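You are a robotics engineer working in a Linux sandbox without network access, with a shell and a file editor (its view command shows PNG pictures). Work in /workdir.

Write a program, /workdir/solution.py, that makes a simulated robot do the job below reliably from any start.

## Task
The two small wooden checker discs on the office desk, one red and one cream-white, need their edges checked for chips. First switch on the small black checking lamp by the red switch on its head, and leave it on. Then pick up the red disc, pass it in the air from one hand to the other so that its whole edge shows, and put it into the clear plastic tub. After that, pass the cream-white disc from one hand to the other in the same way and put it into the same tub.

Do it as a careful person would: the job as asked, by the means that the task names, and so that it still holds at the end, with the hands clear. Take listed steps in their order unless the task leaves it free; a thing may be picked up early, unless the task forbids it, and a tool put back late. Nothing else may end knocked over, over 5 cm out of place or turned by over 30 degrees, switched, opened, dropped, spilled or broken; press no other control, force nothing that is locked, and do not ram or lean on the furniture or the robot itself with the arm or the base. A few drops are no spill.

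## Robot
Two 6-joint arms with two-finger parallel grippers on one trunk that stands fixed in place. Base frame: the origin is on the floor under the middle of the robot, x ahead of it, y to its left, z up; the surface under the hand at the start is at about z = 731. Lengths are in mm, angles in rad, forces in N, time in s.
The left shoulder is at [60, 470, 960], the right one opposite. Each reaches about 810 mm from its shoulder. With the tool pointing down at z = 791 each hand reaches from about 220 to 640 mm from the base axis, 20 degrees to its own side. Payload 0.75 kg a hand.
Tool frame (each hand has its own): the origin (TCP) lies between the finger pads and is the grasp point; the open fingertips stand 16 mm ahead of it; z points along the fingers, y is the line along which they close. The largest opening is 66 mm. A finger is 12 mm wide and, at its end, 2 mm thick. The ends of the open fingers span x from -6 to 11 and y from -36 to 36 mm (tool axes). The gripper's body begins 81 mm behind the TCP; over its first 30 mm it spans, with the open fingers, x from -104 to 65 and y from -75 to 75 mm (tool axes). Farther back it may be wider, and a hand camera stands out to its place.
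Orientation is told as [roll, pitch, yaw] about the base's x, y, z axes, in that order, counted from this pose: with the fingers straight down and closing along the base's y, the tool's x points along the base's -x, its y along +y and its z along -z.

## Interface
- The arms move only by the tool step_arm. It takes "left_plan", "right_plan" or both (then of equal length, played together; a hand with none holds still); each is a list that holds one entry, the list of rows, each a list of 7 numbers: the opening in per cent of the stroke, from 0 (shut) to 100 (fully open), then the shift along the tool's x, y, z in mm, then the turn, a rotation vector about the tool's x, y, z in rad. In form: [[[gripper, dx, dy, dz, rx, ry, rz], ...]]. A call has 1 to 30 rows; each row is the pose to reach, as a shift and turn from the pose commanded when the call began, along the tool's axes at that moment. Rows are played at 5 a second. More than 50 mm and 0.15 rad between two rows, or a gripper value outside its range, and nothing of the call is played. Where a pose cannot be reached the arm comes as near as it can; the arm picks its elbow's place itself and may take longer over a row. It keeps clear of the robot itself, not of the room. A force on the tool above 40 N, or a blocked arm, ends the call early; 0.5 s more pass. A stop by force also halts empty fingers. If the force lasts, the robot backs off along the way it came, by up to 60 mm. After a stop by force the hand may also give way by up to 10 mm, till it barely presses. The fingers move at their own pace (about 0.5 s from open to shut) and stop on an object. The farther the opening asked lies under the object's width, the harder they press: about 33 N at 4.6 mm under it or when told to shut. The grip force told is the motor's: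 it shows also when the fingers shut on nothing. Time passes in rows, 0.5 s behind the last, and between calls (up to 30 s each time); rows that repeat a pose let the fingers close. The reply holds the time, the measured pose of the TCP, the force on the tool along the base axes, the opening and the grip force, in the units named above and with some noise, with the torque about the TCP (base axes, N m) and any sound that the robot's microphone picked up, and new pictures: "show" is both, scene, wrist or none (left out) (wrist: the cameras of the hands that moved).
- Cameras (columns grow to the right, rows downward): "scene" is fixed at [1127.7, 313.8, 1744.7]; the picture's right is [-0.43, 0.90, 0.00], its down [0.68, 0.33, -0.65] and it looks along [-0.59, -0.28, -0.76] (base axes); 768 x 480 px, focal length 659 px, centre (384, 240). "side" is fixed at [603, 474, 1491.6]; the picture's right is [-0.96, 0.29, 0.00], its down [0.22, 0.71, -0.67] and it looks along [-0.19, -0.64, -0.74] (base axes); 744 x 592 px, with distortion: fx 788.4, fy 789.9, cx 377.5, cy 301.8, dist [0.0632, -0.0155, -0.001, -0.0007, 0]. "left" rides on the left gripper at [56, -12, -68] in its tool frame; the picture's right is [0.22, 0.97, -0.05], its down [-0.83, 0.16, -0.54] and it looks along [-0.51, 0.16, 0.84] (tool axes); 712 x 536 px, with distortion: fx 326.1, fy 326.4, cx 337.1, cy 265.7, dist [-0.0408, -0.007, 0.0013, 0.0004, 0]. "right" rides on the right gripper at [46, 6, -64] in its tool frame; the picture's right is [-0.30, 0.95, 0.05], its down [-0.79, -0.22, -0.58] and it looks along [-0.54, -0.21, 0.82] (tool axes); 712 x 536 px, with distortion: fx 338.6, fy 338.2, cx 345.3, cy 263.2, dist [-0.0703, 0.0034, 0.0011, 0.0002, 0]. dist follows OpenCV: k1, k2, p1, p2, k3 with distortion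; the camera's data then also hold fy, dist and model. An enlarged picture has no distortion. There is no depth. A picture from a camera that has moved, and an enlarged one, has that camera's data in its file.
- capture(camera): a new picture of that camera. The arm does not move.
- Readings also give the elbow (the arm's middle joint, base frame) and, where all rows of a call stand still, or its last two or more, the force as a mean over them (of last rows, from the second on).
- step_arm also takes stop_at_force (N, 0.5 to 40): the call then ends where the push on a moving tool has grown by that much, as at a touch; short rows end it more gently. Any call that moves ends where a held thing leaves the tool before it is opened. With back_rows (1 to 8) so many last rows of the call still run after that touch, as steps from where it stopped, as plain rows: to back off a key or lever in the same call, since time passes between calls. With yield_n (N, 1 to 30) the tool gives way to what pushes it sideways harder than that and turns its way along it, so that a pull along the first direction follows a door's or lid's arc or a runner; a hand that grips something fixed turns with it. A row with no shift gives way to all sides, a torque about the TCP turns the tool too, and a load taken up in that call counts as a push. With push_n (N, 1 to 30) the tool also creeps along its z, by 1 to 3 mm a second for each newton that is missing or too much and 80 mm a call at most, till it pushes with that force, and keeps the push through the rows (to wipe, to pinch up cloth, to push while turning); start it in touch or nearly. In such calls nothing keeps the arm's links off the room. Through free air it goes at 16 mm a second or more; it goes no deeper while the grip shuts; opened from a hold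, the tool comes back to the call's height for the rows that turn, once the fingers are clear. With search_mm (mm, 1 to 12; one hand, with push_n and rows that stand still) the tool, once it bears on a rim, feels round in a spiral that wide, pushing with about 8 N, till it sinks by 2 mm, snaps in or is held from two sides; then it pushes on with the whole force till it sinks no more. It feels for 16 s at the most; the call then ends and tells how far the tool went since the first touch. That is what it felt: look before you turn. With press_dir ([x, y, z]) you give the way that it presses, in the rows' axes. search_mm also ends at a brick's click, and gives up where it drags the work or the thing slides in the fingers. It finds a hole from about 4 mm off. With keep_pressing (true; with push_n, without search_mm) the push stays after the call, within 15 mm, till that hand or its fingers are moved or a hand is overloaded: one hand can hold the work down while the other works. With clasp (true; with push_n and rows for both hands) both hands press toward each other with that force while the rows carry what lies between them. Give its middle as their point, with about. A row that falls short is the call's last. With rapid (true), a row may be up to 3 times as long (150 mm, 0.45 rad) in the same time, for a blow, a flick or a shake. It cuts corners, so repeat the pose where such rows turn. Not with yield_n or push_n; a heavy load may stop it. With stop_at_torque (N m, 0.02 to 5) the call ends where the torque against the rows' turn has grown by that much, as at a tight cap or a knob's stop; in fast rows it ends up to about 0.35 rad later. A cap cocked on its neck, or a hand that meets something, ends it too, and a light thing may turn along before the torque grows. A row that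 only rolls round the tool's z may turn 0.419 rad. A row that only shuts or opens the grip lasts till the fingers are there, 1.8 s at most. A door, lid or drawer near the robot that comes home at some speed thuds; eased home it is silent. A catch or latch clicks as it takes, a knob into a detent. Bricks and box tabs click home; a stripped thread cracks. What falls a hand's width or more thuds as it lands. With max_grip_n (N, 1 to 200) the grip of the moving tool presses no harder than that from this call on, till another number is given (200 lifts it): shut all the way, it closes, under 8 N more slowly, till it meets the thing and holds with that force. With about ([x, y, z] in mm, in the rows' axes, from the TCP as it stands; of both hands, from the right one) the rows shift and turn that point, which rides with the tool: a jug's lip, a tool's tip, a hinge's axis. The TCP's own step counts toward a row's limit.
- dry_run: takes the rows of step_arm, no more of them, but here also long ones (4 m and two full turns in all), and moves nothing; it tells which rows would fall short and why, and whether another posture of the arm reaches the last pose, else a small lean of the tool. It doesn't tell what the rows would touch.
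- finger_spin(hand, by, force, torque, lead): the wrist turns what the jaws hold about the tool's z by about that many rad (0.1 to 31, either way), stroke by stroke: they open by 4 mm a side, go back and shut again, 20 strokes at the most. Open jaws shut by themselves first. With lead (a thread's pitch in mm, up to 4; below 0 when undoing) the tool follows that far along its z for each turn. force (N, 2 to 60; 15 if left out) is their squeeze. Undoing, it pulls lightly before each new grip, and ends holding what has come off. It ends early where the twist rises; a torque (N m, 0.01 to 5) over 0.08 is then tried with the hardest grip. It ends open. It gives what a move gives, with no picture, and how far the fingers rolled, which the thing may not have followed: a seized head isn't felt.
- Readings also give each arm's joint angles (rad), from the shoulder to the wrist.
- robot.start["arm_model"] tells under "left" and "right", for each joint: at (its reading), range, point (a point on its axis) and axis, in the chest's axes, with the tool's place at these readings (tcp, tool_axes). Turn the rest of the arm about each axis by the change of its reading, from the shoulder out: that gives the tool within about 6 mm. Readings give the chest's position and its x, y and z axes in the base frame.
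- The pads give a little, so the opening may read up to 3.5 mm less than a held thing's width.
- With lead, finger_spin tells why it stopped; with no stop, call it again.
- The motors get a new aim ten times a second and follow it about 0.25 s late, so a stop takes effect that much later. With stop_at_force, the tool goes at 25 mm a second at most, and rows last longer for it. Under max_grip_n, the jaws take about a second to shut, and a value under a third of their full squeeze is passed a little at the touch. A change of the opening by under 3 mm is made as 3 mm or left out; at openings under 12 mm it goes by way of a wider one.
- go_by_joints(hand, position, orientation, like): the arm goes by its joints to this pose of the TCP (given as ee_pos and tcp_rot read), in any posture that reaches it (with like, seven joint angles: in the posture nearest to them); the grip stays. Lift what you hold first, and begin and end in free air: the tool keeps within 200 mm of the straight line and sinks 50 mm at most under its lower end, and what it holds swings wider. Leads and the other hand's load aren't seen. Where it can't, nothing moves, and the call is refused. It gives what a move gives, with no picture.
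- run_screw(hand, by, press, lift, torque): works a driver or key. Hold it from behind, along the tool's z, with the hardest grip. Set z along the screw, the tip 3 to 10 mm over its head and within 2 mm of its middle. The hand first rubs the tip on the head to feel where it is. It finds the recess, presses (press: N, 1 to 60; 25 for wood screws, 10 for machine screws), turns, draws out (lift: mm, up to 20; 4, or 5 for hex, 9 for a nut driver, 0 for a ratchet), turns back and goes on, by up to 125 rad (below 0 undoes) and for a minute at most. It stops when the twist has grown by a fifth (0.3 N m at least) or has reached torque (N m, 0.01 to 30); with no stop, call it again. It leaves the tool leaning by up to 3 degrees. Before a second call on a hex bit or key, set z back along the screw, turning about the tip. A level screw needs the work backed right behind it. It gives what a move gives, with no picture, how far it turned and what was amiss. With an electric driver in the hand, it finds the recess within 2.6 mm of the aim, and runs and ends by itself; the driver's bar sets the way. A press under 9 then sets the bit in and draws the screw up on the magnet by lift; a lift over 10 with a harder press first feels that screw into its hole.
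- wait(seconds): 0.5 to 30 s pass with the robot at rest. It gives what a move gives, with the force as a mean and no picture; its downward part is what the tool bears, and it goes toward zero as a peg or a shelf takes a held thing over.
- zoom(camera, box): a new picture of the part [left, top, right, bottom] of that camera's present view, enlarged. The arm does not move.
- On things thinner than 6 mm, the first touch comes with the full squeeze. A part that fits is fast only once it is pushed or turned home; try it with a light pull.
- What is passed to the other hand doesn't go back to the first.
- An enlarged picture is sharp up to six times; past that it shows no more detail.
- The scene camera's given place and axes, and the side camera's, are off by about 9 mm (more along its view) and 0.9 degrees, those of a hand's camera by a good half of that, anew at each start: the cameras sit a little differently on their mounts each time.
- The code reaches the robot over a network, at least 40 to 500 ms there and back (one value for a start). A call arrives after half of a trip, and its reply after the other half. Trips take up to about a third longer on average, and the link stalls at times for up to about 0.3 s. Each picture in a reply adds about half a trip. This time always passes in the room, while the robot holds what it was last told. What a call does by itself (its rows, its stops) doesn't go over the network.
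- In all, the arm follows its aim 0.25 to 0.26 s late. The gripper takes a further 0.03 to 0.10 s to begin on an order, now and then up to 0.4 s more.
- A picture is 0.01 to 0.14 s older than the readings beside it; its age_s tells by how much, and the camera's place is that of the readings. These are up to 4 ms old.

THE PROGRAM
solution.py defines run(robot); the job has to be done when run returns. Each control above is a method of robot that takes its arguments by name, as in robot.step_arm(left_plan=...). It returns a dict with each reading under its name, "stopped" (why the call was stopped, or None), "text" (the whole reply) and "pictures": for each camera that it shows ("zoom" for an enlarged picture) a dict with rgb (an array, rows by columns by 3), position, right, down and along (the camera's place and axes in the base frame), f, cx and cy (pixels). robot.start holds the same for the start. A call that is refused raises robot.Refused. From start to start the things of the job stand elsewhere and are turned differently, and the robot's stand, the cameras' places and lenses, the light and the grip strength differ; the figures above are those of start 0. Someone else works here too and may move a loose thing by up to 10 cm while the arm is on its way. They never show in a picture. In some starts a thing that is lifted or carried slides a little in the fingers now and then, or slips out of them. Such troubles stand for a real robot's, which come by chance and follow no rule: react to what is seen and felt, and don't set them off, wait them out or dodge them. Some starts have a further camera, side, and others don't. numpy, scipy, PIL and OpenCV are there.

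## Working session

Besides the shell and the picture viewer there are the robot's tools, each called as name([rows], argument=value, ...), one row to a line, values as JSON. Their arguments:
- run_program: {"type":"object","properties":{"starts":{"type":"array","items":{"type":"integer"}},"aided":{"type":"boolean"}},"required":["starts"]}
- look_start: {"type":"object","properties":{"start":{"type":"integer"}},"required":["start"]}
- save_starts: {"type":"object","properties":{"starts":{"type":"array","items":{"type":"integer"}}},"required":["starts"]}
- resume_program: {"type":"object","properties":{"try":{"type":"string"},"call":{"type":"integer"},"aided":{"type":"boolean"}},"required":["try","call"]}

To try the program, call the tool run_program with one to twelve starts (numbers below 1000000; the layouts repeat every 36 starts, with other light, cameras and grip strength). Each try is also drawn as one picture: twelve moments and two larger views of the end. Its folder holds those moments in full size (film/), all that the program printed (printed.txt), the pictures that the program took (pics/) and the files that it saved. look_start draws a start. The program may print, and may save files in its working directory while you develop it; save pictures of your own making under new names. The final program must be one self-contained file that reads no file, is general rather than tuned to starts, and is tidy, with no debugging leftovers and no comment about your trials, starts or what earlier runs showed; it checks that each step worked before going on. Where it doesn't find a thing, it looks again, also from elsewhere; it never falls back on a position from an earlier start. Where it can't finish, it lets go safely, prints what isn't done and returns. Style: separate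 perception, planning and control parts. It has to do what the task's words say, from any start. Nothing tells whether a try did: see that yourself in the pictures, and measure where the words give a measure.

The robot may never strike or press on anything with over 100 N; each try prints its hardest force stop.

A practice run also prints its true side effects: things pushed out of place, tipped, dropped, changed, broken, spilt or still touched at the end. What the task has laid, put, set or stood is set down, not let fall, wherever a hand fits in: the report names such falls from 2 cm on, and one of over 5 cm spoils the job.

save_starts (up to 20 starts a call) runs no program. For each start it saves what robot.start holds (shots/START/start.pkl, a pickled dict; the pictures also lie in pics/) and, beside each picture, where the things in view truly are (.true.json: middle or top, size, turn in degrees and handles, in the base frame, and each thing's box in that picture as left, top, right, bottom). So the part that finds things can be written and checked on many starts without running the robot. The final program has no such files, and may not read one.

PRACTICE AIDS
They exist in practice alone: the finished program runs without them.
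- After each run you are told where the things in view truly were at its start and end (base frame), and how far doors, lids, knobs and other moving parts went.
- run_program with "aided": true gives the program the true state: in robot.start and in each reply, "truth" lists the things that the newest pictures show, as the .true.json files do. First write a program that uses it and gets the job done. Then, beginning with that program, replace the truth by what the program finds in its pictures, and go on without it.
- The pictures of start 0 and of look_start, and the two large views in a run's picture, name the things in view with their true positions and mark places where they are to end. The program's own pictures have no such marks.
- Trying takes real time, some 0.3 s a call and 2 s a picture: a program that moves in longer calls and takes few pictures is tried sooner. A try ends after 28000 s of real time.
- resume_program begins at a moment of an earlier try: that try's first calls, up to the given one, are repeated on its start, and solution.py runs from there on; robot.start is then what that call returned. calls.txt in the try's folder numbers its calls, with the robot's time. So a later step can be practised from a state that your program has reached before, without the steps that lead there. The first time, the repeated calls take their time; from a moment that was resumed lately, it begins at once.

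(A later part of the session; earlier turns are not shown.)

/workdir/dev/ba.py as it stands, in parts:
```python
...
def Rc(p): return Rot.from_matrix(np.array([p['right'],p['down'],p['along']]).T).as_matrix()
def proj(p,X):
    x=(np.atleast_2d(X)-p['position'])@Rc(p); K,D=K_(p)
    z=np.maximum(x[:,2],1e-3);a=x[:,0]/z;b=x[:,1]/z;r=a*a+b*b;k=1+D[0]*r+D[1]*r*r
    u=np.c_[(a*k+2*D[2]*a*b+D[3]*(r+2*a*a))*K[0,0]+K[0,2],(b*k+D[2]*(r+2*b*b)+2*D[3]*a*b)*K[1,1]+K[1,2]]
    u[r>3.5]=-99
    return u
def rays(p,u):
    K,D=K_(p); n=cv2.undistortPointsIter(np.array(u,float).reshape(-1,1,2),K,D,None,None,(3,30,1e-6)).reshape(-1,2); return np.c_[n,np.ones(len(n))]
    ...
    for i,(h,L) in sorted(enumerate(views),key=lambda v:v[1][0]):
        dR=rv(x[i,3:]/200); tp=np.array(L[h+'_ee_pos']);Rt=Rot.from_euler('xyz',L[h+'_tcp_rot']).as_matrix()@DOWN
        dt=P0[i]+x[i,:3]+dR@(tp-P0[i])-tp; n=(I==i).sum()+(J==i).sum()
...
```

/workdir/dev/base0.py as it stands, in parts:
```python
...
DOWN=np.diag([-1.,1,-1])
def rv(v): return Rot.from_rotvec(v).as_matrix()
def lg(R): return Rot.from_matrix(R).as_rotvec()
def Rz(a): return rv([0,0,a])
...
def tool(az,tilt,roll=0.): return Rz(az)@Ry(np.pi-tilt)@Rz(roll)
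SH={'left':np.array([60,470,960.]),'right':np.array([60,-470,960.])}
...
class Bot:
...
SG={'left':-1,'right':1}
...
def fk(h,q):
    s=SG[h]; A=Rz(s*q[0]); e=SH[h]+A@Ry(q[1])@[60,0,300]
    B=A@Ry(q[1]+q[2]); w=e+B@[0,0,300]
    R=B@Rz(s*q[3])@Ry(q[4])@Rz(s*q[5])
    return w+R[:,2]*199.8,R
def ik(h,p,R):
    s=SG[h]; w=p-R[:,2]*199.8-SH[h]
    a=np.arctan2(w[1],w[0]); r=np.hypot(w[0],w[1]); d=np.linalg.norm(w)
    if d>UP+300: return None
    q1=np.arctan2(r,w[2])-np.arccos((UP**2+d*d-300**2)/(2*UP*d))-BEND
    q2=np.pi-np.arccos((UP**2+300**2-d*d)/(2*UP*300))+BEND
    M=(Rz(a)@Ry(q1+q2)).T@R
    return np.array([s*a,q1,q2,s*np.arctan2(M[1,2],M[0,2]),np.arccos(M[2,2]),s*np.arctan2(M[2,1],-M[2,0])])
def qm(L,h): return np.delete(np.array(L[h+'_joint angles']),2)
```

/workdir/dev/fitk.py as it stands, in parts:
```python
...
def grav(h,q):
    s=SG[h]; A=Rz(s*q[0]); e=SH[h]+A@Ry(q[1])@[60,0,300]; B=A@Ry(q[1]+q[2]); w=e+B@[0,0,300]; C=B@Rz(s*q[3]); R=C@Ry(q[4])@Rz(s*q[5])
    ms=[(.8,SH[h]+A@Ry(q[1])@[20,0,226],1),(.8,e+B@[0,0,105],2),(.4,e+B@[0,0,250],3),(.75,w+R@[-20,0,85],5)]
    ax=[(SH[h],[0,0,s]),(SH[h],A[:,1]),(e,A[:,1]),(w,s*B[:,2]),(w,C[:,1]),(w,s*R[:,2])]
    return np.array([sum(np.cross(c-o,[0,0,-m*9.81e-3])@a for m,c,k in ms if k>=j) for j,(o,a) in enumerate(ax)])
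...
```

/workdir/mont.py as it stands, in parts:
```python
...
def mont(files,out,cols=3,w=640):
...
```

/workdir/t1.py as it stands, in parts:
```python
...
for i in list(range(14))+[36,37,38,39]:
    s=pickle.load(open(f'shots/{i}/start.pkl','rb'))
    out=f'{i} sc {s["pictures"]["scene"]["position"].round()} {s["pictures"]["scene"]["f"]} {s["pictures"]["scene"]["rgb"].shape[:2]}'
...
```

View /tmp/m1.png

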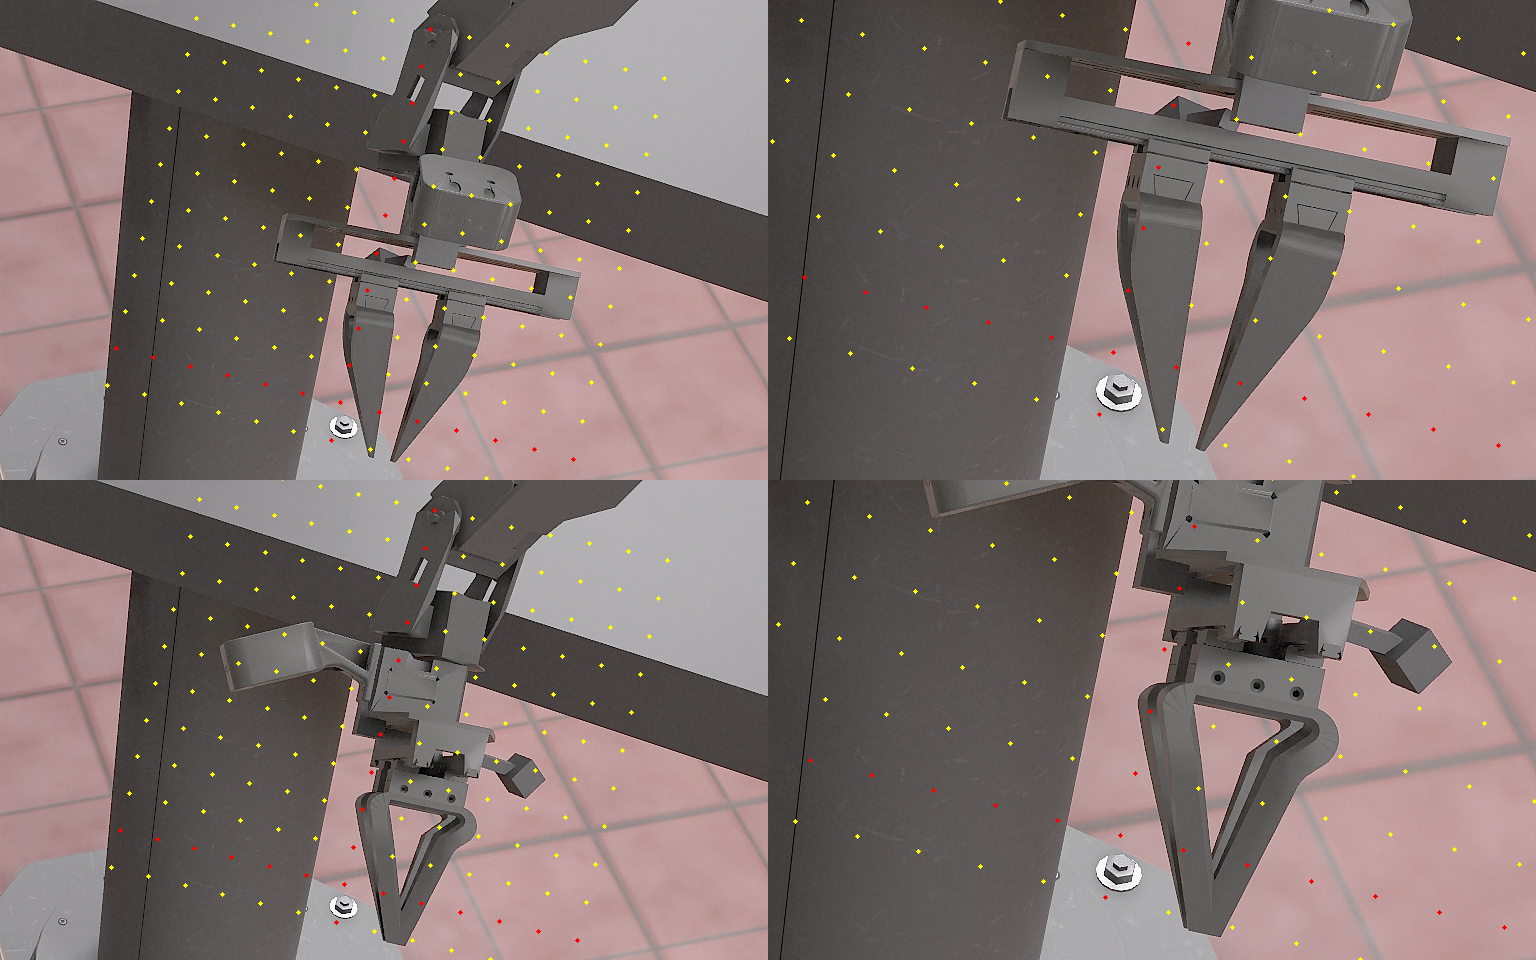

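View /tmp/m2.png

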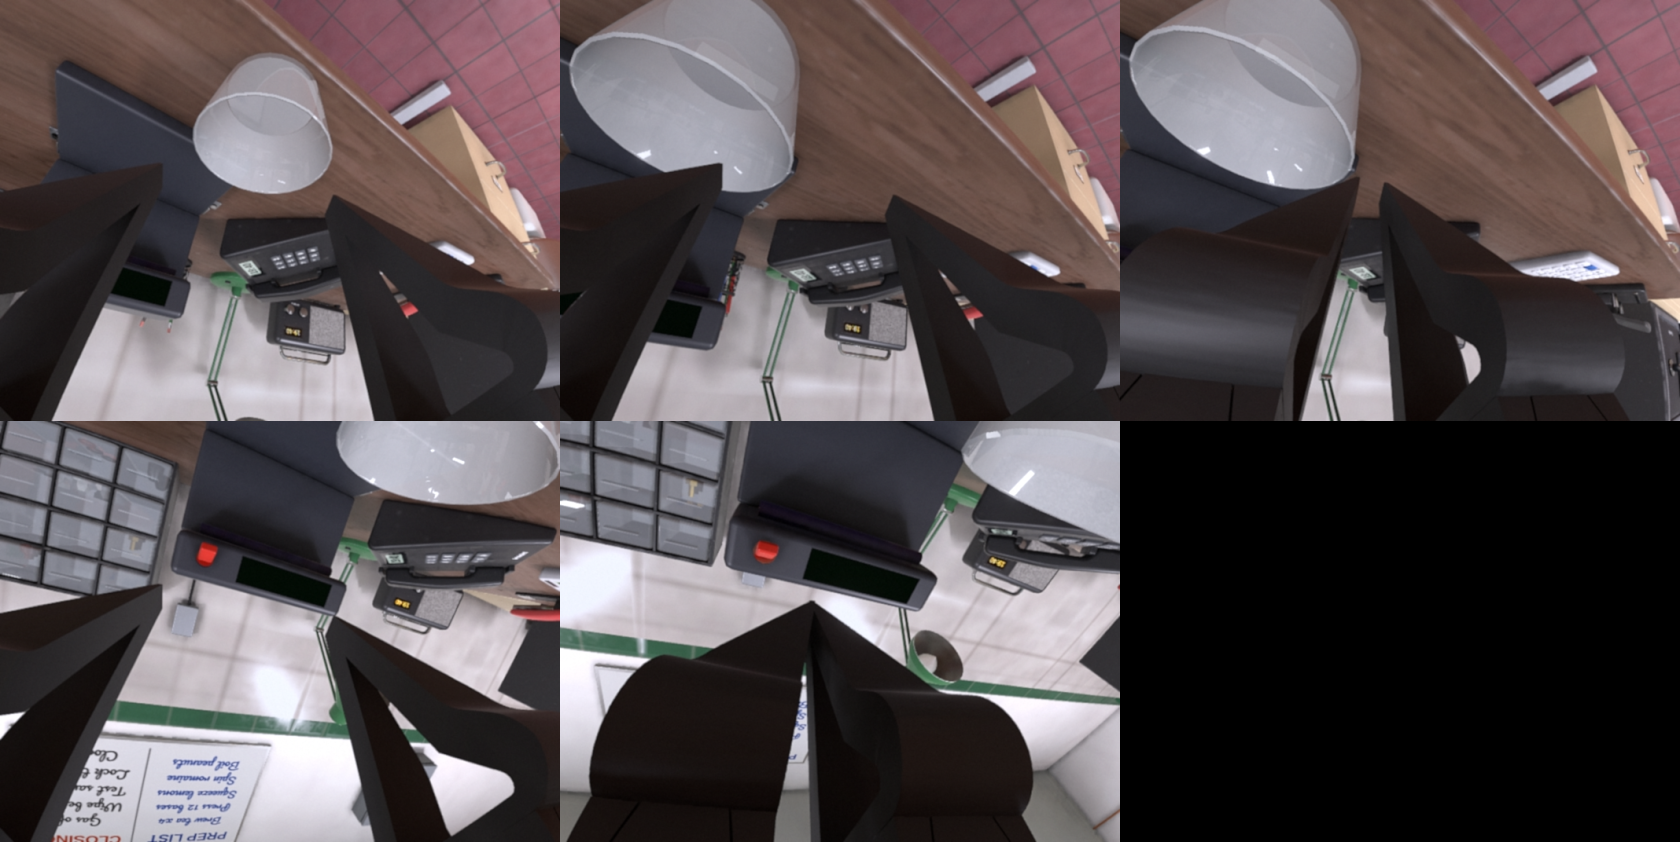

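```bash
cd /workdir; cat > dev/v4.py <<'E'
__name__='x';exec(open('dev/ba.py').read())
import itertools
sys.path.insert(0,'.');from mont import mont
log=pickle.load(open('runs/003_start0/log.pkl','rb'))
p=dict(log[1][1]['pictures']['zoom']);p2=dict(log[2][1]['pictures']['zoom']);k=744/660
piv=np.array([617,-134,883.]);a=np.array([.78,.63,0]);a/=np.linalg.norm(a);n=np.array([-a[1],a[0],0]);F=np.c_[n,-a,[0,0,1]]
def cam(p,x):
    q=dict(p);R=rv(x[3:6]/1000)@Rc(p);q['position']=p['position']+x[:3];q['right'],q['down'],q['along']=R.T;return q
def pts(x):
    f,l,r,t,bk,ht,hb,hf,hk,L,w=x[6:]
    c,s=np.cos(.436),np.sin(.436)
    return np.r_[[[450,-137,735.7],[411,-204,735.7]],piv+np.array([[f,r,t],[f,l,t],[f,l,-152],[bk,l,-152],[hk,r,ht],[hf,r,ht],[hf,l,ht],[hk,l,ht],[hf,l,hb]])@F.T]
U=np.array([[575,214.5],[600,143.5],[474,287],[279,495],[283,508],[106,379],[263,39],[347,86],[114,279],[25,217],[128,321]])*k
def res(x):
    L,w=x[-2:];c,s=np.cos(.436),np.sin(.436)
    e2=proj(cam(p2,x),piv+np.array([[0,0,0],[L*c,w,-L*s],[L*c,-w,-L*s]])@F.T)-np.array([[930-660,228],[1047-660,287],[997-660,333]])*k
    return np.r_[(proj(cam(p,x),pts(x))-U).ravel(),e2.ravel()*[.05,.05,.3,.3,.3,.3],x[:3]/9,x[3:6]/15]
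r=least_squares(res,np.r_[np.zeros(6),80,-130,20,-138,-70,20,-20,0,-70,27,7]);print(r.x,r.fun)
x=r.x
def box(x0,x1,y0,y1,z0,z1): return np.array(list(itertools.product((x0,x1),(y0,y1),(z0,z1))),float)
E
python3 dev/v4.py
```

```text
[  -0.15   -5.66   -8.82    0.38   14.31    8.93   92.27 -163.78   27.91 -132.45  -73.25   14.94  -23.54    0.78  -74.95   30.48    7.16] [-1.04  2.06 -0.11 -0.26  0.43  2.33 -0.99 -2.23  0.85  0.05  0.4  -0.55 -0.5  -0.8   0.43 -1.38 -2.13  0.96 -0.99  2.78  2.7  -1.23 -1.27 -1.52  0.77 -0.45  0.41 -0.83 -0.02 -0.63 -0.98  0.03  0.95
  0.6 ]
```

```bash
cd /workdir; cat > dev/fing.py <<'E'
__name__='x';exec(open('dev/ba.py').read())
import itertools
from scipy.ndimage import map_coordinates
sys.path.insert(0,'.');from mont import mont
def edges(m,g=66):
    hw,y0,th,xc,yc,xd,yd=m;o=[]
    for s in(1,-1):
        A=[2.5+hw,s*(g/2+y0),16];B=[2.5-hw,s*(g/2+y0),16];Ao=[2.5+hw,s*(g/2+y0+th),16];C=[xc,s*(g/2+yc),-19];D=[xd,s*(g/2+yd),-34]
        for a,b,n in((B,A,6),(Ao,C,12),(D,B,12)):
            for t in np.linspace(.12,.88,n): o.append((np.array(a)*(1-t)+np.array(b)*t,s*(np.array(b)-a)))
    return np.array([a for a,b in o]),np.array([b/np.linalg.norm(b) for a,b in o])
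def cam(p,x):
    q=dict(p);R=rv(x[3:6]/1000)@Rc(p);q['position']=p['position']+x[:3];q['right'],q['down'],q['along']=R.T;return q
def un(p,m):
    X,T=edges(m);u=proj(p,X);t=proj(p,X+T*.1)-u;t/=np.linalg.norm(t,axis=1)[:,None]+1e-9;return u,np.c_[t[:,1],-t[:,0]]
m=np.array([5.5,0,2,19,17,-19,4.]);P=[]
for i in range(40):
    s=pickle.load(open(f'shots/{i}/start.pkl','rb'))
    for h in SH:
        p=dict(s['pictures'][h]);Rt=Rot.from_euler('xyz',s[h+'_tcp_rot']).as_matrix()@DOWN
        p['position']=Rt.T@(p['position']-s[h+'_ee_pos'])
        for k in('right','down','along'):p[k]=Rt.T@p[k]
        p['g']=cv2.GaussianBlur(np.log(p['rgb'][...,0].astype('f4')+15),(0,0),1);p['id']=(i,h);P.append(p)
X=np.zeros((len(P),6))
def samp(g,u): return map_coordinates(g,[u[...,1],u[...,0]],order=1,mode='nearest')
for p,x in zip(P,X):
    best=[]
    for d in itertools.product(*[np.arange(-12,13,3.)]*3):
        u,n=un(cam(p,np.r_[d,0,0,0]),m);best.append((sum(np.clip(samp(p['g'],u+k*n)-samp(p['g'],u-k*n),0,.6).sum() for k in(4,10)),d))
    x[:3]=max(best)[1]
for w in(14,8,4,3):
    O=[]
    for p,x in zip(P,X):
        u,n=un(cam(p,x),m);t=np.arange(-w,w+.01,.25);S=u[:,None]+t[None,:,None]*n[:,None];d=samp(p['g'],S+n[:,None])-samp(p['g'],S-n[:,None])
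        O.append((u+t[d.argmax(1)][:,None]*n,n,d.max(1)>.15))
    def r1(i,x,m):
        u,_=un(cam(P[i],x),m);return np.r_[((u-O[i][0])*O[i][1]).sum(1)*O[i][2],x[:3]/5,x[3:]/5]
    for it in range(4):
        H=np.zeros((7+6*len(P),)*2);b=np.zeros(len(H));rr=[]
        for i,x in enumerate(X):
            v=np.r_[m,x];r=r1(i,x,m);J=np.array([(r1(i,(v+e)[7:],(v+e)[:7])-r)/.01 for e in np.eye(13)*.01]).T;W=1/(1+(r/(w/5))**2);W[-6:]=1
            ix=np.r_[0:7,7+6*i:13+6*i];H[np.ix_(ix,ix)]+=J.T@(J*W[:,None]);b[ix]+=J.T@(W*r);rr.append(np.median(abs(r[:-6][O[i][2]])))
        d=-np.linalg.solve(H+np.eye(len(H))*1e-3,b);m=m+d[:7];X+=d[7:].reshape(-1,6)
    print(m,np.median(rr),np.sort(rr)[-5:],X.mean(0),X.std(0))
for p,x in zip(P,X):
    if p['id'][0] in(7,10,13):print(p['id'],x)
ims=[]
for p,x in list(zip(P,X))[:4]:
    im=p['rgb'][...,::-1].copy()
    for u in un(cam(p,x),m)[0]:cv2.circle(im,tuple(int(round(a)) for a in u),1,(0,255,0),-1)
    ims.append(im)
mont(ims,'/tmp/m1.png',2,600)
E
time python3 dev/fing.py
```

```text
[  4.7   -0.31   3.08  14.37  17.57 -19.33   4.01] 0.3111225765824096 [0.55 0.57 0.67 0.71 0.81] [-0.77 -0.27  0.55 -1.35  0.28 -1.03] [4.54 2.9  5.49 3.92 3.32 5.18]
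[  4.68  -0.35   2.87  14.37  17.49 -20.03   4.51] 0.1899840079255441 [0.38 0.39 0.51 0.53 0.68] [-0.69 -0.17  0.28 -0.51 -0.07 -0.47] [4.54 2.92 5.65 3.33 2.53 4.66]
[  4.74  -0.33   2.63  14.31  17.52 -20.24   4.64] 0.19266946074788693 [0.3  0.36 0.37 0.61 0.64] [-0.73 -0.13  0.27 -0.25 -0.07 -0.41] [4.54 2.92 5.66 2.87 2.03 4.06]
[  4.75  -0.33   2.56  14.28  17.55 -20.28   4.64] 0.20251919641300287 [0.27 0.38 0.41 0.44 0.55] [-0.73 -0.12  0.27 -0.2  -0.06 -0.26] [4.54 2.92 5.63 2.67 1.78 3.53]
(7, 'left') [-4.95  5.86  5.95  2.16 -1.25 -4.53]
(7, 'right') [ 1.   -3.39 -7.91  1.45 -2.94 -2.55]
(10, 'left') [-4.37 -0.29 -3.54  1.93 -1.96 -4.61]
(10, 'right') [-0.02  1.26  8.06 -1.29  0.79  3.  ]
(13, 'left') [ 2.99 -4.73 -1.48 -2.99  0.11  4.14]
(13, 'right') [ 6.11  3.38 -8.67 -1.15 -1.66  1.44]
real	1m3.600s
user	1m2.999s
sys	0m0.306s
```

```bash
cd /workdir; cat > dev/e4.py <<'E'
def run(robot):
    b=Bot(robot); rng=np.random.default_rng(2); rec=[]
    def gbj(h,p,R):
        L=robot.go_by_joints(hand=h,position=[float(x) for x in p],orientation=[float(x) for x in Rot.from_matrix(R@DOWN).as_euler('xyz')]); b.last=L; b.cmd[h]=(np.array(p,float),R)
    qc={}
    for h in SH:
        p=SH[h]+[330,-SG[h]*-60,90];R=tool(0,.3);gbj(h,p,R);qc[h]=ik(h,p,R)
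    def go(qs,n,hold,tag):
        kw={}
        for h,q in qs.items():
            p0,R0=fk(h,qc[h]);rows=[]
            for k in list(range(1,n+1))+[n]*hold:
                p,R=fk(h,qc[h]+(q-qc[h])*k/n);rows.append([100.,*map(float,R0.T@(p-p0)),*map(float,lg(R0.T@R))])
            kw[h+'_plan']=[rows]
        old=b.last;b.last=robot.step_arm(**kw)
        for h,q in qs.items():
            rec.append((tag,h,q.copy(),qc[h].copy(),qm(b.last,h),qm(old,h),b.last['stopped']));qc[h]=q.copy()
    for d,z,tilt,roll,yaw in((330,60,0,0,0),(430,30,.4,1,.5),(530,30,.7,0,-.4),(620,30,.7,-1,.3),(690,60,.9,0,0)):
        base={h:ik(h,SH[h]+Rz(SG[h]*.3)@[d,0,z],tool(SG[h]*.3+yaw,tilt,roll)) for h in SH}
        go(base,20,1,'big')
        for k in range(14):
            go({h:base[h]+rng.uniform(-1,1,6)*.06 for h in SH},6,1,'small')
    h='left'
    qa=ik(h,SH[h]+Rz(-.3)@[600,0,30],tool(-.3,.7,0));go({h:qa},20,1,'big')
    for w in([.5,-.4,1.],[-.6,-.5,-.9]):
        qb=qa.copy();qb[3:]=w;go({h:qb},20,1,'flip');go({h:qa},20,1,'flip')
    pickle.dump(rec,open('rec.pkl','wb'))
E
cat dev/base0.py dev/e4.py > solution.py
```

```text
(no output)
```

run_program(starts=[2,14,19])

```text
start 2: the program ran to its end; ended at 214 s after 82 calls; force stops 0; side effects: none; picture: runs/006_start2/film.png
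truly, at the start (base frame, mm): bill lamp switch middle [525.0, 324.0, 883.0], turned to -25.0 degrees (shut -25.0, open 25.0); checker middle [481.0, 32.0, 741.0], turned 35.0 degrees; clear deli tub middle [420.0, 625.0, 771.0], turned -172.0 degrees; checker middle [463.0, 127.0, 741.0], turned -82.0 degrees; desk phone zero key middle [585.0, 615.0, 775.0], slid to -0.0 (shut 0.0, open 2.0); desk phone nine key middle [605.0, 595.0, 780.0], slid to -0.0 (shut 0.0, open 2.0)
truly, at the end (base frame, mm): bill lamp switch middle [525.0, 324.0, 883.0], turned to -25.0 degrees (shut -25.0, open 25.0); checker middle [481.0, 32.0, 741.0], turned 35.0 degrees; clear deli tub middle [420.0, 625.0, 771.0], turned -172.0 degrees; checker middle [463.0, 127.0, 741.0], turned -82.0 degrees; top right spares cabinet drawer middle [873.0, -134.0, 984.0], slid to 0.0 (shut 0.0, open 125.0); rubber foot middle [853.0, -132.0, 902.0], turned -65.0 degrees; second right spares cabinet drawer middle [873.0, -134.0, 911.0], slid to 0.0 (shut 0.0, open 125.0); rubber foot middle [896.0, -136.0, 902.0], turned -128.0 degrees; third right spares cabinet drawer middle [873.0, -134.0, 838.0], slid to 0.0 (shut 0.0, open 125.0); top third spares cabinet drawer middle [884.0, -38.0, 984.0], slid to 0.0 (shut 0.0, open 125.0); hose fitting middle [872.0, 176.0, 908.0], turned -47.0 degrees; second third spares cabinet drawer middle [884.0, -38.0, 911.0], slid to 0.0 (shut 0.0, open 125.0); bottom right spares cabinet drawer middle [873.0, -134.0, 765.0], slid to 0.0 (shut 0.0, open 125.0); tap washer middle [864.0, -35.0, 823.0], turned -170.0 degrees; third third spares cabinet drawer middle [884.0, -38.0, 838.0], slid to 0.0 (shut 0.0, open 125.0); top left spares cabinet drawer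 middle [906.0, 155.0, 984.0], slid to 0.0 (shut 0.0, open 125.0)
truly, parts that move: bill lamp switch turns from -25 (shut) to 25 (open) degrees: -25 at the start, -25 to -25 on the way, -25 at the end; desk phone zero key slides from 0 (shut) to 2 (open) mm: -0 at the start, -0 to -0 on the way, -0 at the end; desk phone nine key slides from 0 (shut) to 2 (open) mm: -0 at the start, -0 to -0 on the way, -0 at the end; top right spares cabinet drawer slides from 0 (shut) to 125 (open) mm: 0 at the start, 0 to 0 on the way, 0 at the end; second right spares cabinet drawer slides from 0 (shut) to 125 (open) mm: 0 at the start, 0 to 0 on the way, 0 at the end; top left spares cabinet drawer slides from 0 (shut) to 125 (open) mm: 0 at the start, 0 to 0 on the way, 0 at the end; third right spares cabinet drawer slides from 0 (shut) to 125 (open) mm: 0 at the start, 0 to 0 on the way, 0 at the end; second left spares cabinet drawer slides from 0 (shut) to 125 (open) mm: 0 at the start, 0 to 0 on the way, 0 at the end

start 14: the program ran to its end; ended at 188 s after 82 calls; force stops 0; side effects: none; picture: runs/006_start14/film.png
truly, at the start (base frame, mm): bill lamp switch middle [489.0, 413.0, 873.0], turned to -25.0 degrees (shut -25.0, open 25.0); checker middle [512.0, 107.0, 732.0], turned 151.0 degrees; clear deli tub middle [339.0, 777.0, 761.0], turned 175.0 degrees; checker middle [407.0, 234.0, 732.0], turned 78.0 degrees; desk phone nine key middle [512.0, 697.0, 771.0], slid to -0.0 (shut 0.0, open 2.0); desk phone zero key middle [497.0, 721.0, 765.0], slid to -0.0 (shut 0.0, open 2.0)
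truly, at the end (base frame, mm): bill lamp switch middle [489.0, 413.0, 873.0], turned to -25.0 degrees (shut -25.0, open 25.0); checker middle [512.0, 107.0, 732.0], turned 151.0 degrees; clear deli tub middle [339.0, 777.0, 761.0], turned 175.0 degrees; checker middle [407.0, 234.0, 732.0], turned 78.0 degrees; hose fitting middle [840.0, 296.0, 899.0], turned -51.0 degrees; top left spares cabinet drawer middle [885.0, 284.0, 975.0], slid to 0.0 (shut 0.0, open 125.0); second left spares cabinet drawer middle [885.0, 284.0, 902.0], slid to 0.0 (shut 0.0, open 125.0); hose fitting middle [886.0, 263.0, 899.0], turned -9.0 degrees; star nozzle middle [841.0, 204.0, 820.0], turned -62.0 degrees; top second spares cabinet drawer middle [884.0, 187.0, 975.0], slid to 0.0 (shut 0.0, open 125.0); second second spares cabinet drawer middle [884.0, 187.0, 902.0], slid to 0.0 (shut 0.0, open 125.0); spare knob middle [836.0, 100.0, 970.0], turned -107.0 degrees; top right spares cabinet drawer middle [881.0, -7.0, 975.0], slid to 0.0 (shut 0.0, open 125.0); third left spares cabinet drawer middle [885.0, 284.0, 829.0], slid to 0.0 (shut 0.0, open 125.0); rubber foot middle [861.0, -7.0, 893.0], turned 120.0 degrees; second right spares cabinet drawer middle [881.0, -7.0, 902.0], slid to 0.0 (shut 0.0, open 125.0)
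truly, parts that move: bill lamp switch turns from -25 (shut) to 25 (open) degrees: -25 at the start, -25 to -25 on the way, -25 at the end; desk phone nine key slides from 0 (shut) to 2 (open) mm: -0 at the start, -0 to -0 on the way, -0 at the end; desk phone zero key slides from 0 (shut) to 2 (open) mm: -0 at the start, -0 to -0 on the way, -0 at the end; top left spares cabinet drawer slides from 0 (shut) to 125 (open) mm: 0 at the start, 0 to 0 on the way, 0 at the end; second left spares cabinet drawer slides from 0 (shut) to 125 (open) mm: 0 at the start, 0 to 0 on the way, 0 at the end; top second spares cabinet drawer slides from 0 (shut) to 125 (open) mm: 0 at the start, 0 to 0 on the way, 0 at the end; second second spares cabinet drawer slides from 0 (shut) to 125 (open) mm: 0 at the start, 0 to 0 on the way, 0 at the end; third left spares cabinet drawer slides from 0 (shut) to 125 (open) mm: 0 at the start, 0 to 0 on the way, 0 at the end

start 19: the program ran to its end; ended at 203 s after 82 calls; force stops 0; side effects: none; picture: runs/006_start19/film.png
truly, at the start (base frame, mm): bill lamp switch middle [510.0, 332.0, 878.0], turned to -25.0 degrees (shut -25.0, open 25.0); checker middle [393.0, 39.0, 736.0], turned -106.0 degrees; clear deli tub middle [390.0, 698.0, 765.0], turned 92.0 degrees; checker middle [341.0, 145.0, 736.0], turned -91.0 degrees; handset middle [545.0, 693.0, 798.0], turned -44.0 degrees; desk phone zero key middle [590.0, 600.0, 770.0], slid to -0.0 (shut 0.0, open 2.0); desk phone nine key middle [618.0, 600.0, 776.0], slid to -0.0 (shut 0.0, open 2.0); desk phone middle [594.0, 655.0, 775.0], turned -43.0 degrees
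truly, at the end (base frame, mm): bill lamp switch middle [510.0, 332.0, 878.0], turned to -25.0 degrees (shut -25.0, open 25.0); checker middle [393.0, 39.0, 736.0], turned -106.0 degrees; clear deli tub middle [390.0, 698.0, 765.0], turned 92.0 degrees; checker middle [341.0, 145.0, 736.0], turned -91.0 degrees; top right spares cabinet drawer middle [875.0, -113.0, 980.0], slid to 0.0 (shut 0.0, open 125.0); rubber foot middle [855.0, -111.0, 897.0], turned -63.0 degrees; second right spares cabinet drawer middle [875.0, -113.0, 907.0], slid to 0.0 (shut 0.0, open 125.0); spare knob middle [837.0, -28.0, 974.0], turned -85.0 degrees; rubber foot middle [898.0, -114.0, 897.0], turned -125.0 degrees; third right spares cabinet drawer middle [875.0, -113.0, 834.0], slid to 0.0 (shut 0.0, open 125.0); hose fitting middle [859.0, 163.0, 903.0], turned -42.0 degrees; top third spares cabinet drawer middle [883.0, -16.0, 980.0], slid to 0.0 (shut 0.0, open 125.0); top left spares cabinet drawer middle [897.0, 178.0, 980.0], slid to 0.0 (shut 0.0, open 125.0); second third spares cabinet drawer middle [883.0, -16.0, 907.0], slid to 0.0 (shut 0.0, open 125.0); second left spares cabinet drawer middle [897.0, 178.0, 907.0], slid to 0.0 (shut 0.0, open 125.0); bottom right spares cabinet drawer middle [875.0, -113.0, 761.0], slid to 0.0 (shut 0.0, open 125.0)
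truly, parts that move: bill lamp switch turns from -25 (shut) to 25 (open) degrees: -25 at the start, -25 to -25 on the way, -25 at the end; desk phone zero key slides from 0 (shut) to 2 (open) mm: -0 at the start, -0 to -0 on the way, -0 at the end; desk phone nine key slides from 0 (shut) to 2 (open) mm: -0 at the start, -0 to -0 on the way, -0 at the end; top left spares cabinet drawer slides from 0 (shut) to 125 (open) mm: 0 at the start, 0 to 0 on the way, 0 at the end; second left spares cabinet drawer slides from 0 (shut) to 125 (open) mm: 0 at the start, 0 to 0 on the way, 0 at the end; top right spares cabinet drawer slides from 0 (shut) to 125 (open) mm: 0 at the start, 0 to 0 on the way, 0 at the end; second right spares cabinet drawer slides from 0 (shut) to 125 (open) mm: 0 at the start, 0 to 0 on the way, 0 at the end; third left spares cabinet drawer slides from 0 (shut) to 125 (open) mm: 0 at the start, 0 to 0 on the way, 0 at the end
```

```bash
cd /workdir; python3 -c "import matplotlib" 2>&1 | tail -1; cat > dev/lag.py <<'E'
__name__='x';exec(open('dev/fitk.py').read())
im=np.full((600,1500,3),255,'u1')
for si,st in enumerate((2,14,19)):
    rec=pickle.load(open(f'runs/006_start{st}/rec.pkl','rb'))
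    for tag,h,q,q0,m,m0,stp in rec:
        if tag=='flip':print(st,q,(q-m)*1000,stp)
        if tag!='small':continue
        g=grav(h,m)
        for j in range(6):
            ox,oy=(j%3)*500,(j//3)*300;sc=[1,40,80,300,300,1000][j];x=250+g[j]*sc+[0,230,230,0,0,0][j]+(si*40+SG[h]*10 if j==0 else 0)
            mv=m[j]-m0[j];c=(0,0,220) if mv>.003 else (220,0,0) if mv<-.003 else (180,180,180)
            cv2.drawMarker(im,(int(ox+x),int(oy+130-(q[j]-m[j])*3500)),c,[0,1,4][si],5)
    for h in SH:
        r=[x for x in rec if x[0]=='small' and x[1]==h];G=np.array([grav(h,x[4]) for x in r]);Lg=np.array([x[2]-x[4] for x in r])*1000;M=np.array([x[4]-x[5] for x in r]);o=''
        for j in range(6):
            for s in(1,-1):
                k=s*M[:,j]>.003
                if j in(1,2,4):
                    c=np.polyfit(G[k,j],Lg[k,j],1);o+=' %.1f%+.1fg(%.1f)'%(c[1],c[0],(Lg[k,j]-np.polyval(c,G[k,j])).std())
                else:o+=' %.1f(%.1f)'%(Lg[k,j].mean(),Lg[k,j].std())
            o+=' |'
        print(st,h[0],o)
for j in range(6):
    for v in range(-40,31,10):cv2.line(im,((j%3)*500,(j//3)*300+130-int(v*3.5)),((j%3)*500+490,(j//3)*300+130-int(v*3.5)),(0,0,0) if v==0 else (220,220,220))
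cv2.imwrite('/tmp/m1.png',im)
E
python3 dev/lag.py
```

```text
ModuleNotFoundError: No module named 'matplotlib'
2 [ 0.3  0.4  1.4  0.5 -0.4  1. ] [  2.  -45.2  -6.5  10.   -6.   -4. ] None
2 [ 0.3  0.4  1.4 -0.   0.7  0. ] [  0.  -45.2  -6.5  -5.    8.3   2. ] None
2 [ 0.3  0.4  1.4 -0.6 -0.5 -0.9] [  0.  -43.2  -4.5  -8.   -4.    8. ] None
2 [ 0.3  0.4  1.4 -0.   0.7  0. ] [ -2.  -43.2  -4.5  -0.   -2.7   7. ] None
2 l  1.4(1.8) -2.4(1.9) | 1.9-1.1g(2.9) -11.0-4.2g(2.3) | -3.5+1.7g(4.1) -37.7+6.3g(3.3) | 3.4(5.0) -1.0(3.7) | 1.4-2.7g(3.3) -1.9-11.4g(3.2) | 2.4(3.8) -2.1(4.5) |
2 r  2.5(1.5) -2.5(1.5) | 3.6-1.1g(2.3) -14.3-3.7g(2.0) | 46.2-10.7g(3.3) -39.3+6.9g(4.1) | 3.6(4.6) -2.3(4.2) | 3.0-6.8g(4.0) -2.4-13.5g(3.5) | 2.4(4.4) -0.9(3.4) |
14 [ 0.3  0.4  1.4  0.5 -0.4  1. ] [  0.  -49.2   0.5   4.  -13.   -4. ] None
14 [ 0.3  0.4  1.4 -0.   0.7  0. ] [  0.  -47.2   0.5   2.    2.3  -5. ] None
14 [ 0.3  0.4  1.4 -0.6 -0.5 -0.9] [  0.  -47.2  -1.5   2.   -1.   -3. ] None
14 [ 0.3  0.4  1.4 -0.   0.7  0. ] [  0.  -47.2  -1.5   5.   -7.7  -2. ] None
14 l  1.9(1.0) -1.9(1.4) | 5.2-1.5g(2.2) -11.2-4.3g(2.0) | -14.7+4.4g(3.8) -68.3+13.1g(2.9) | 3.0(3.8) -1.8(4.2) | 2.3-5.5g(3.0) -1.4-14.1g(3.7) | 1.7(4.2) -1.0(3.4) |
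14 r  2.1(1.6) -1.9(1.4) | 6.0-1.5g(3.0) -11.0-4.1g(3.6) | 33.4-7.1g(4.5) -7.4-1.0g(3.7) | 2.9(4.9) -1.3(5.0) | 2.0-8.1g(3.4) -2.2-13.7g(2.8) | 2.2(4.3) -1.5(4.6) |
19 [ 0.3  0.4  1.4  0.5 -0.4  1. ] [  2.  -49.2  -2.5   3.  -14.    5. ] None
19 [ 0.3  0.4  1.4 -0.   0.7  0. ] [  2.  -47.2  -4.5   2.    8.3  -5. ] None
19 [ 0.3  0.4  1.4 -0.6 -0.5 -0.9] [  0.  -43.2  -9.5 -15.    1.   15. ] None
19 [ 0.3  0.4  1.4 -0.   0.7  0. ] [  0.  -43.2  -8.5   2.   -0.7   7. ] None
19 l  2.0(2.1) -3.2(1.5) | 7.7-1.8g(2.2) -14.0-4.1g(1.9) | 14.6-2.6g(5.8) -75.0+14.7g(4.1) | 3.0(4.1) -1.8(3.8) | 5.7-13.0g(4.0) -2.9-11.9g(3.8) | 2.0(4.7) -2.5(4.1) |
19 r  2.8(1.8) -2.6(2.8) | 4.2-1.1g(2.7) -17.2-3.4g(3.1) | 24.9-5.1g(4.6) 40.5-12.7g(6.9) | 2.9(5.7) -1.8(4.2) | 4.7-13.5g(4.2) -6.4+2.6g(4.8) | 2.4(5.7) -2.3(4.2) |
```

View /tmp/m1.png

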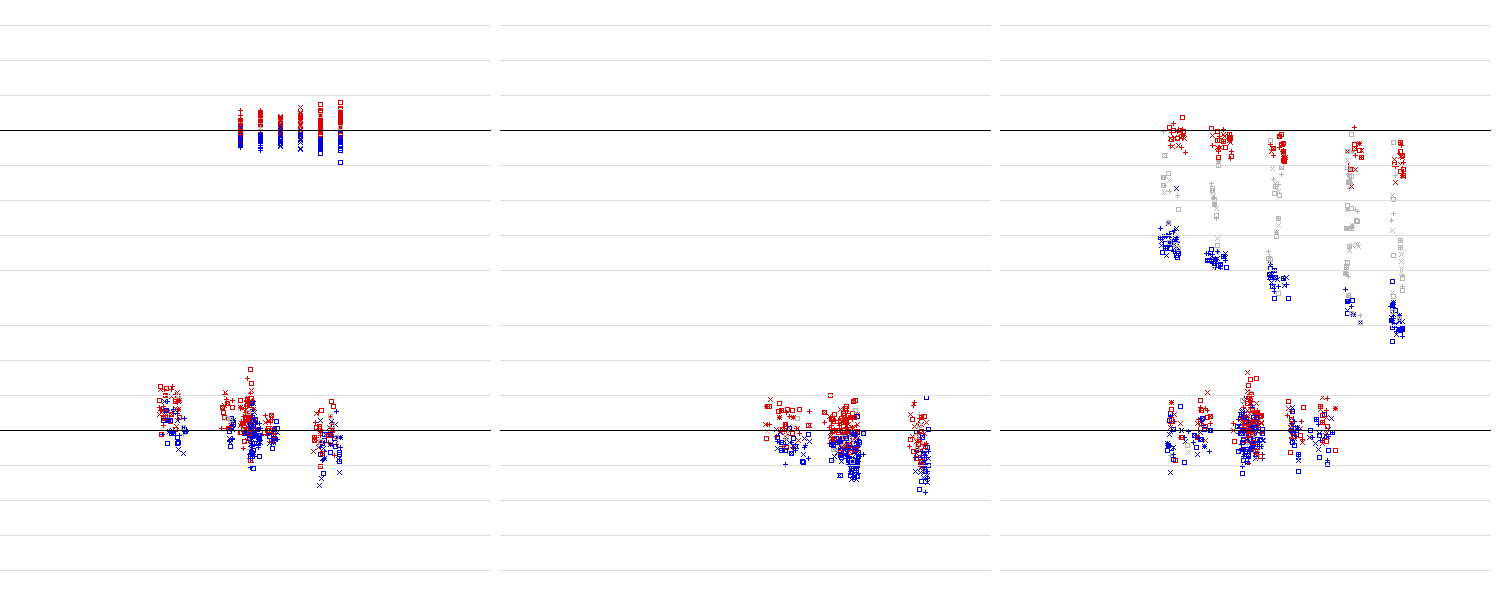

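```bash
cd /workdir; cat > dev/t5.py <<'E'
__name__='x';exec(open('dev/ba.py').read())
def pl(st,c,uv,z):
    p=pickle.load(open(f'shots/{st}/start.pkl','rb'))['pictures'][c];r=rays(p,uv)@Rc(p).T;return p['position']+r*((z-p['position'][2])/r[:,2])[:,None]
print(pl(0,'scene',[[211,85],[760,260],[768,133],[330,5],[706,205]],833))
print(pl(12,'scene',np.array([[1378-1280,1280-1200],[1906-1280,1354-1200],[1850-1280,1252-1200],[1644-1280,1243-1200],[1812-1280,1305-1200]])*1.2,833))
for st in (2,14,19):
    rec=pickle.load(open(f'runs/006_start{st}/rec.pkl','rb'));r=[x for x in rec if x[0]=='small'];Lg=np.array([x[2]-x[4] for x in r])*1000;M=np.array([x[4]-x[5] for x in r]);print(Lg[M[:,2]>.003,2].mean(),Lg[M[:,2]<-.003,2].mean())
E
python3 dev/t5.py
```

```text
[[ 174.93 -582.02  833.  ]
 [ 176.49  596.89  833.  ]
 [-197.03  578.04  833.  ]
 [-246.41 -503.96  833.  ]
 [  78.09  490.73  833.  ]]
[[ 186.22 -606.02  833.  ]
 [ 192.38  586.14  833.  ]
 [-257.53  537.43  833.  ]
 [-176.75   -9.63  833.  ]
 [  46.7   418.23  833.  ]]
2.0483192332477924 -10.26188382832993
3.3070216158555836 -11.779333413181138
3.331819047829278 -12.712777621253872
```

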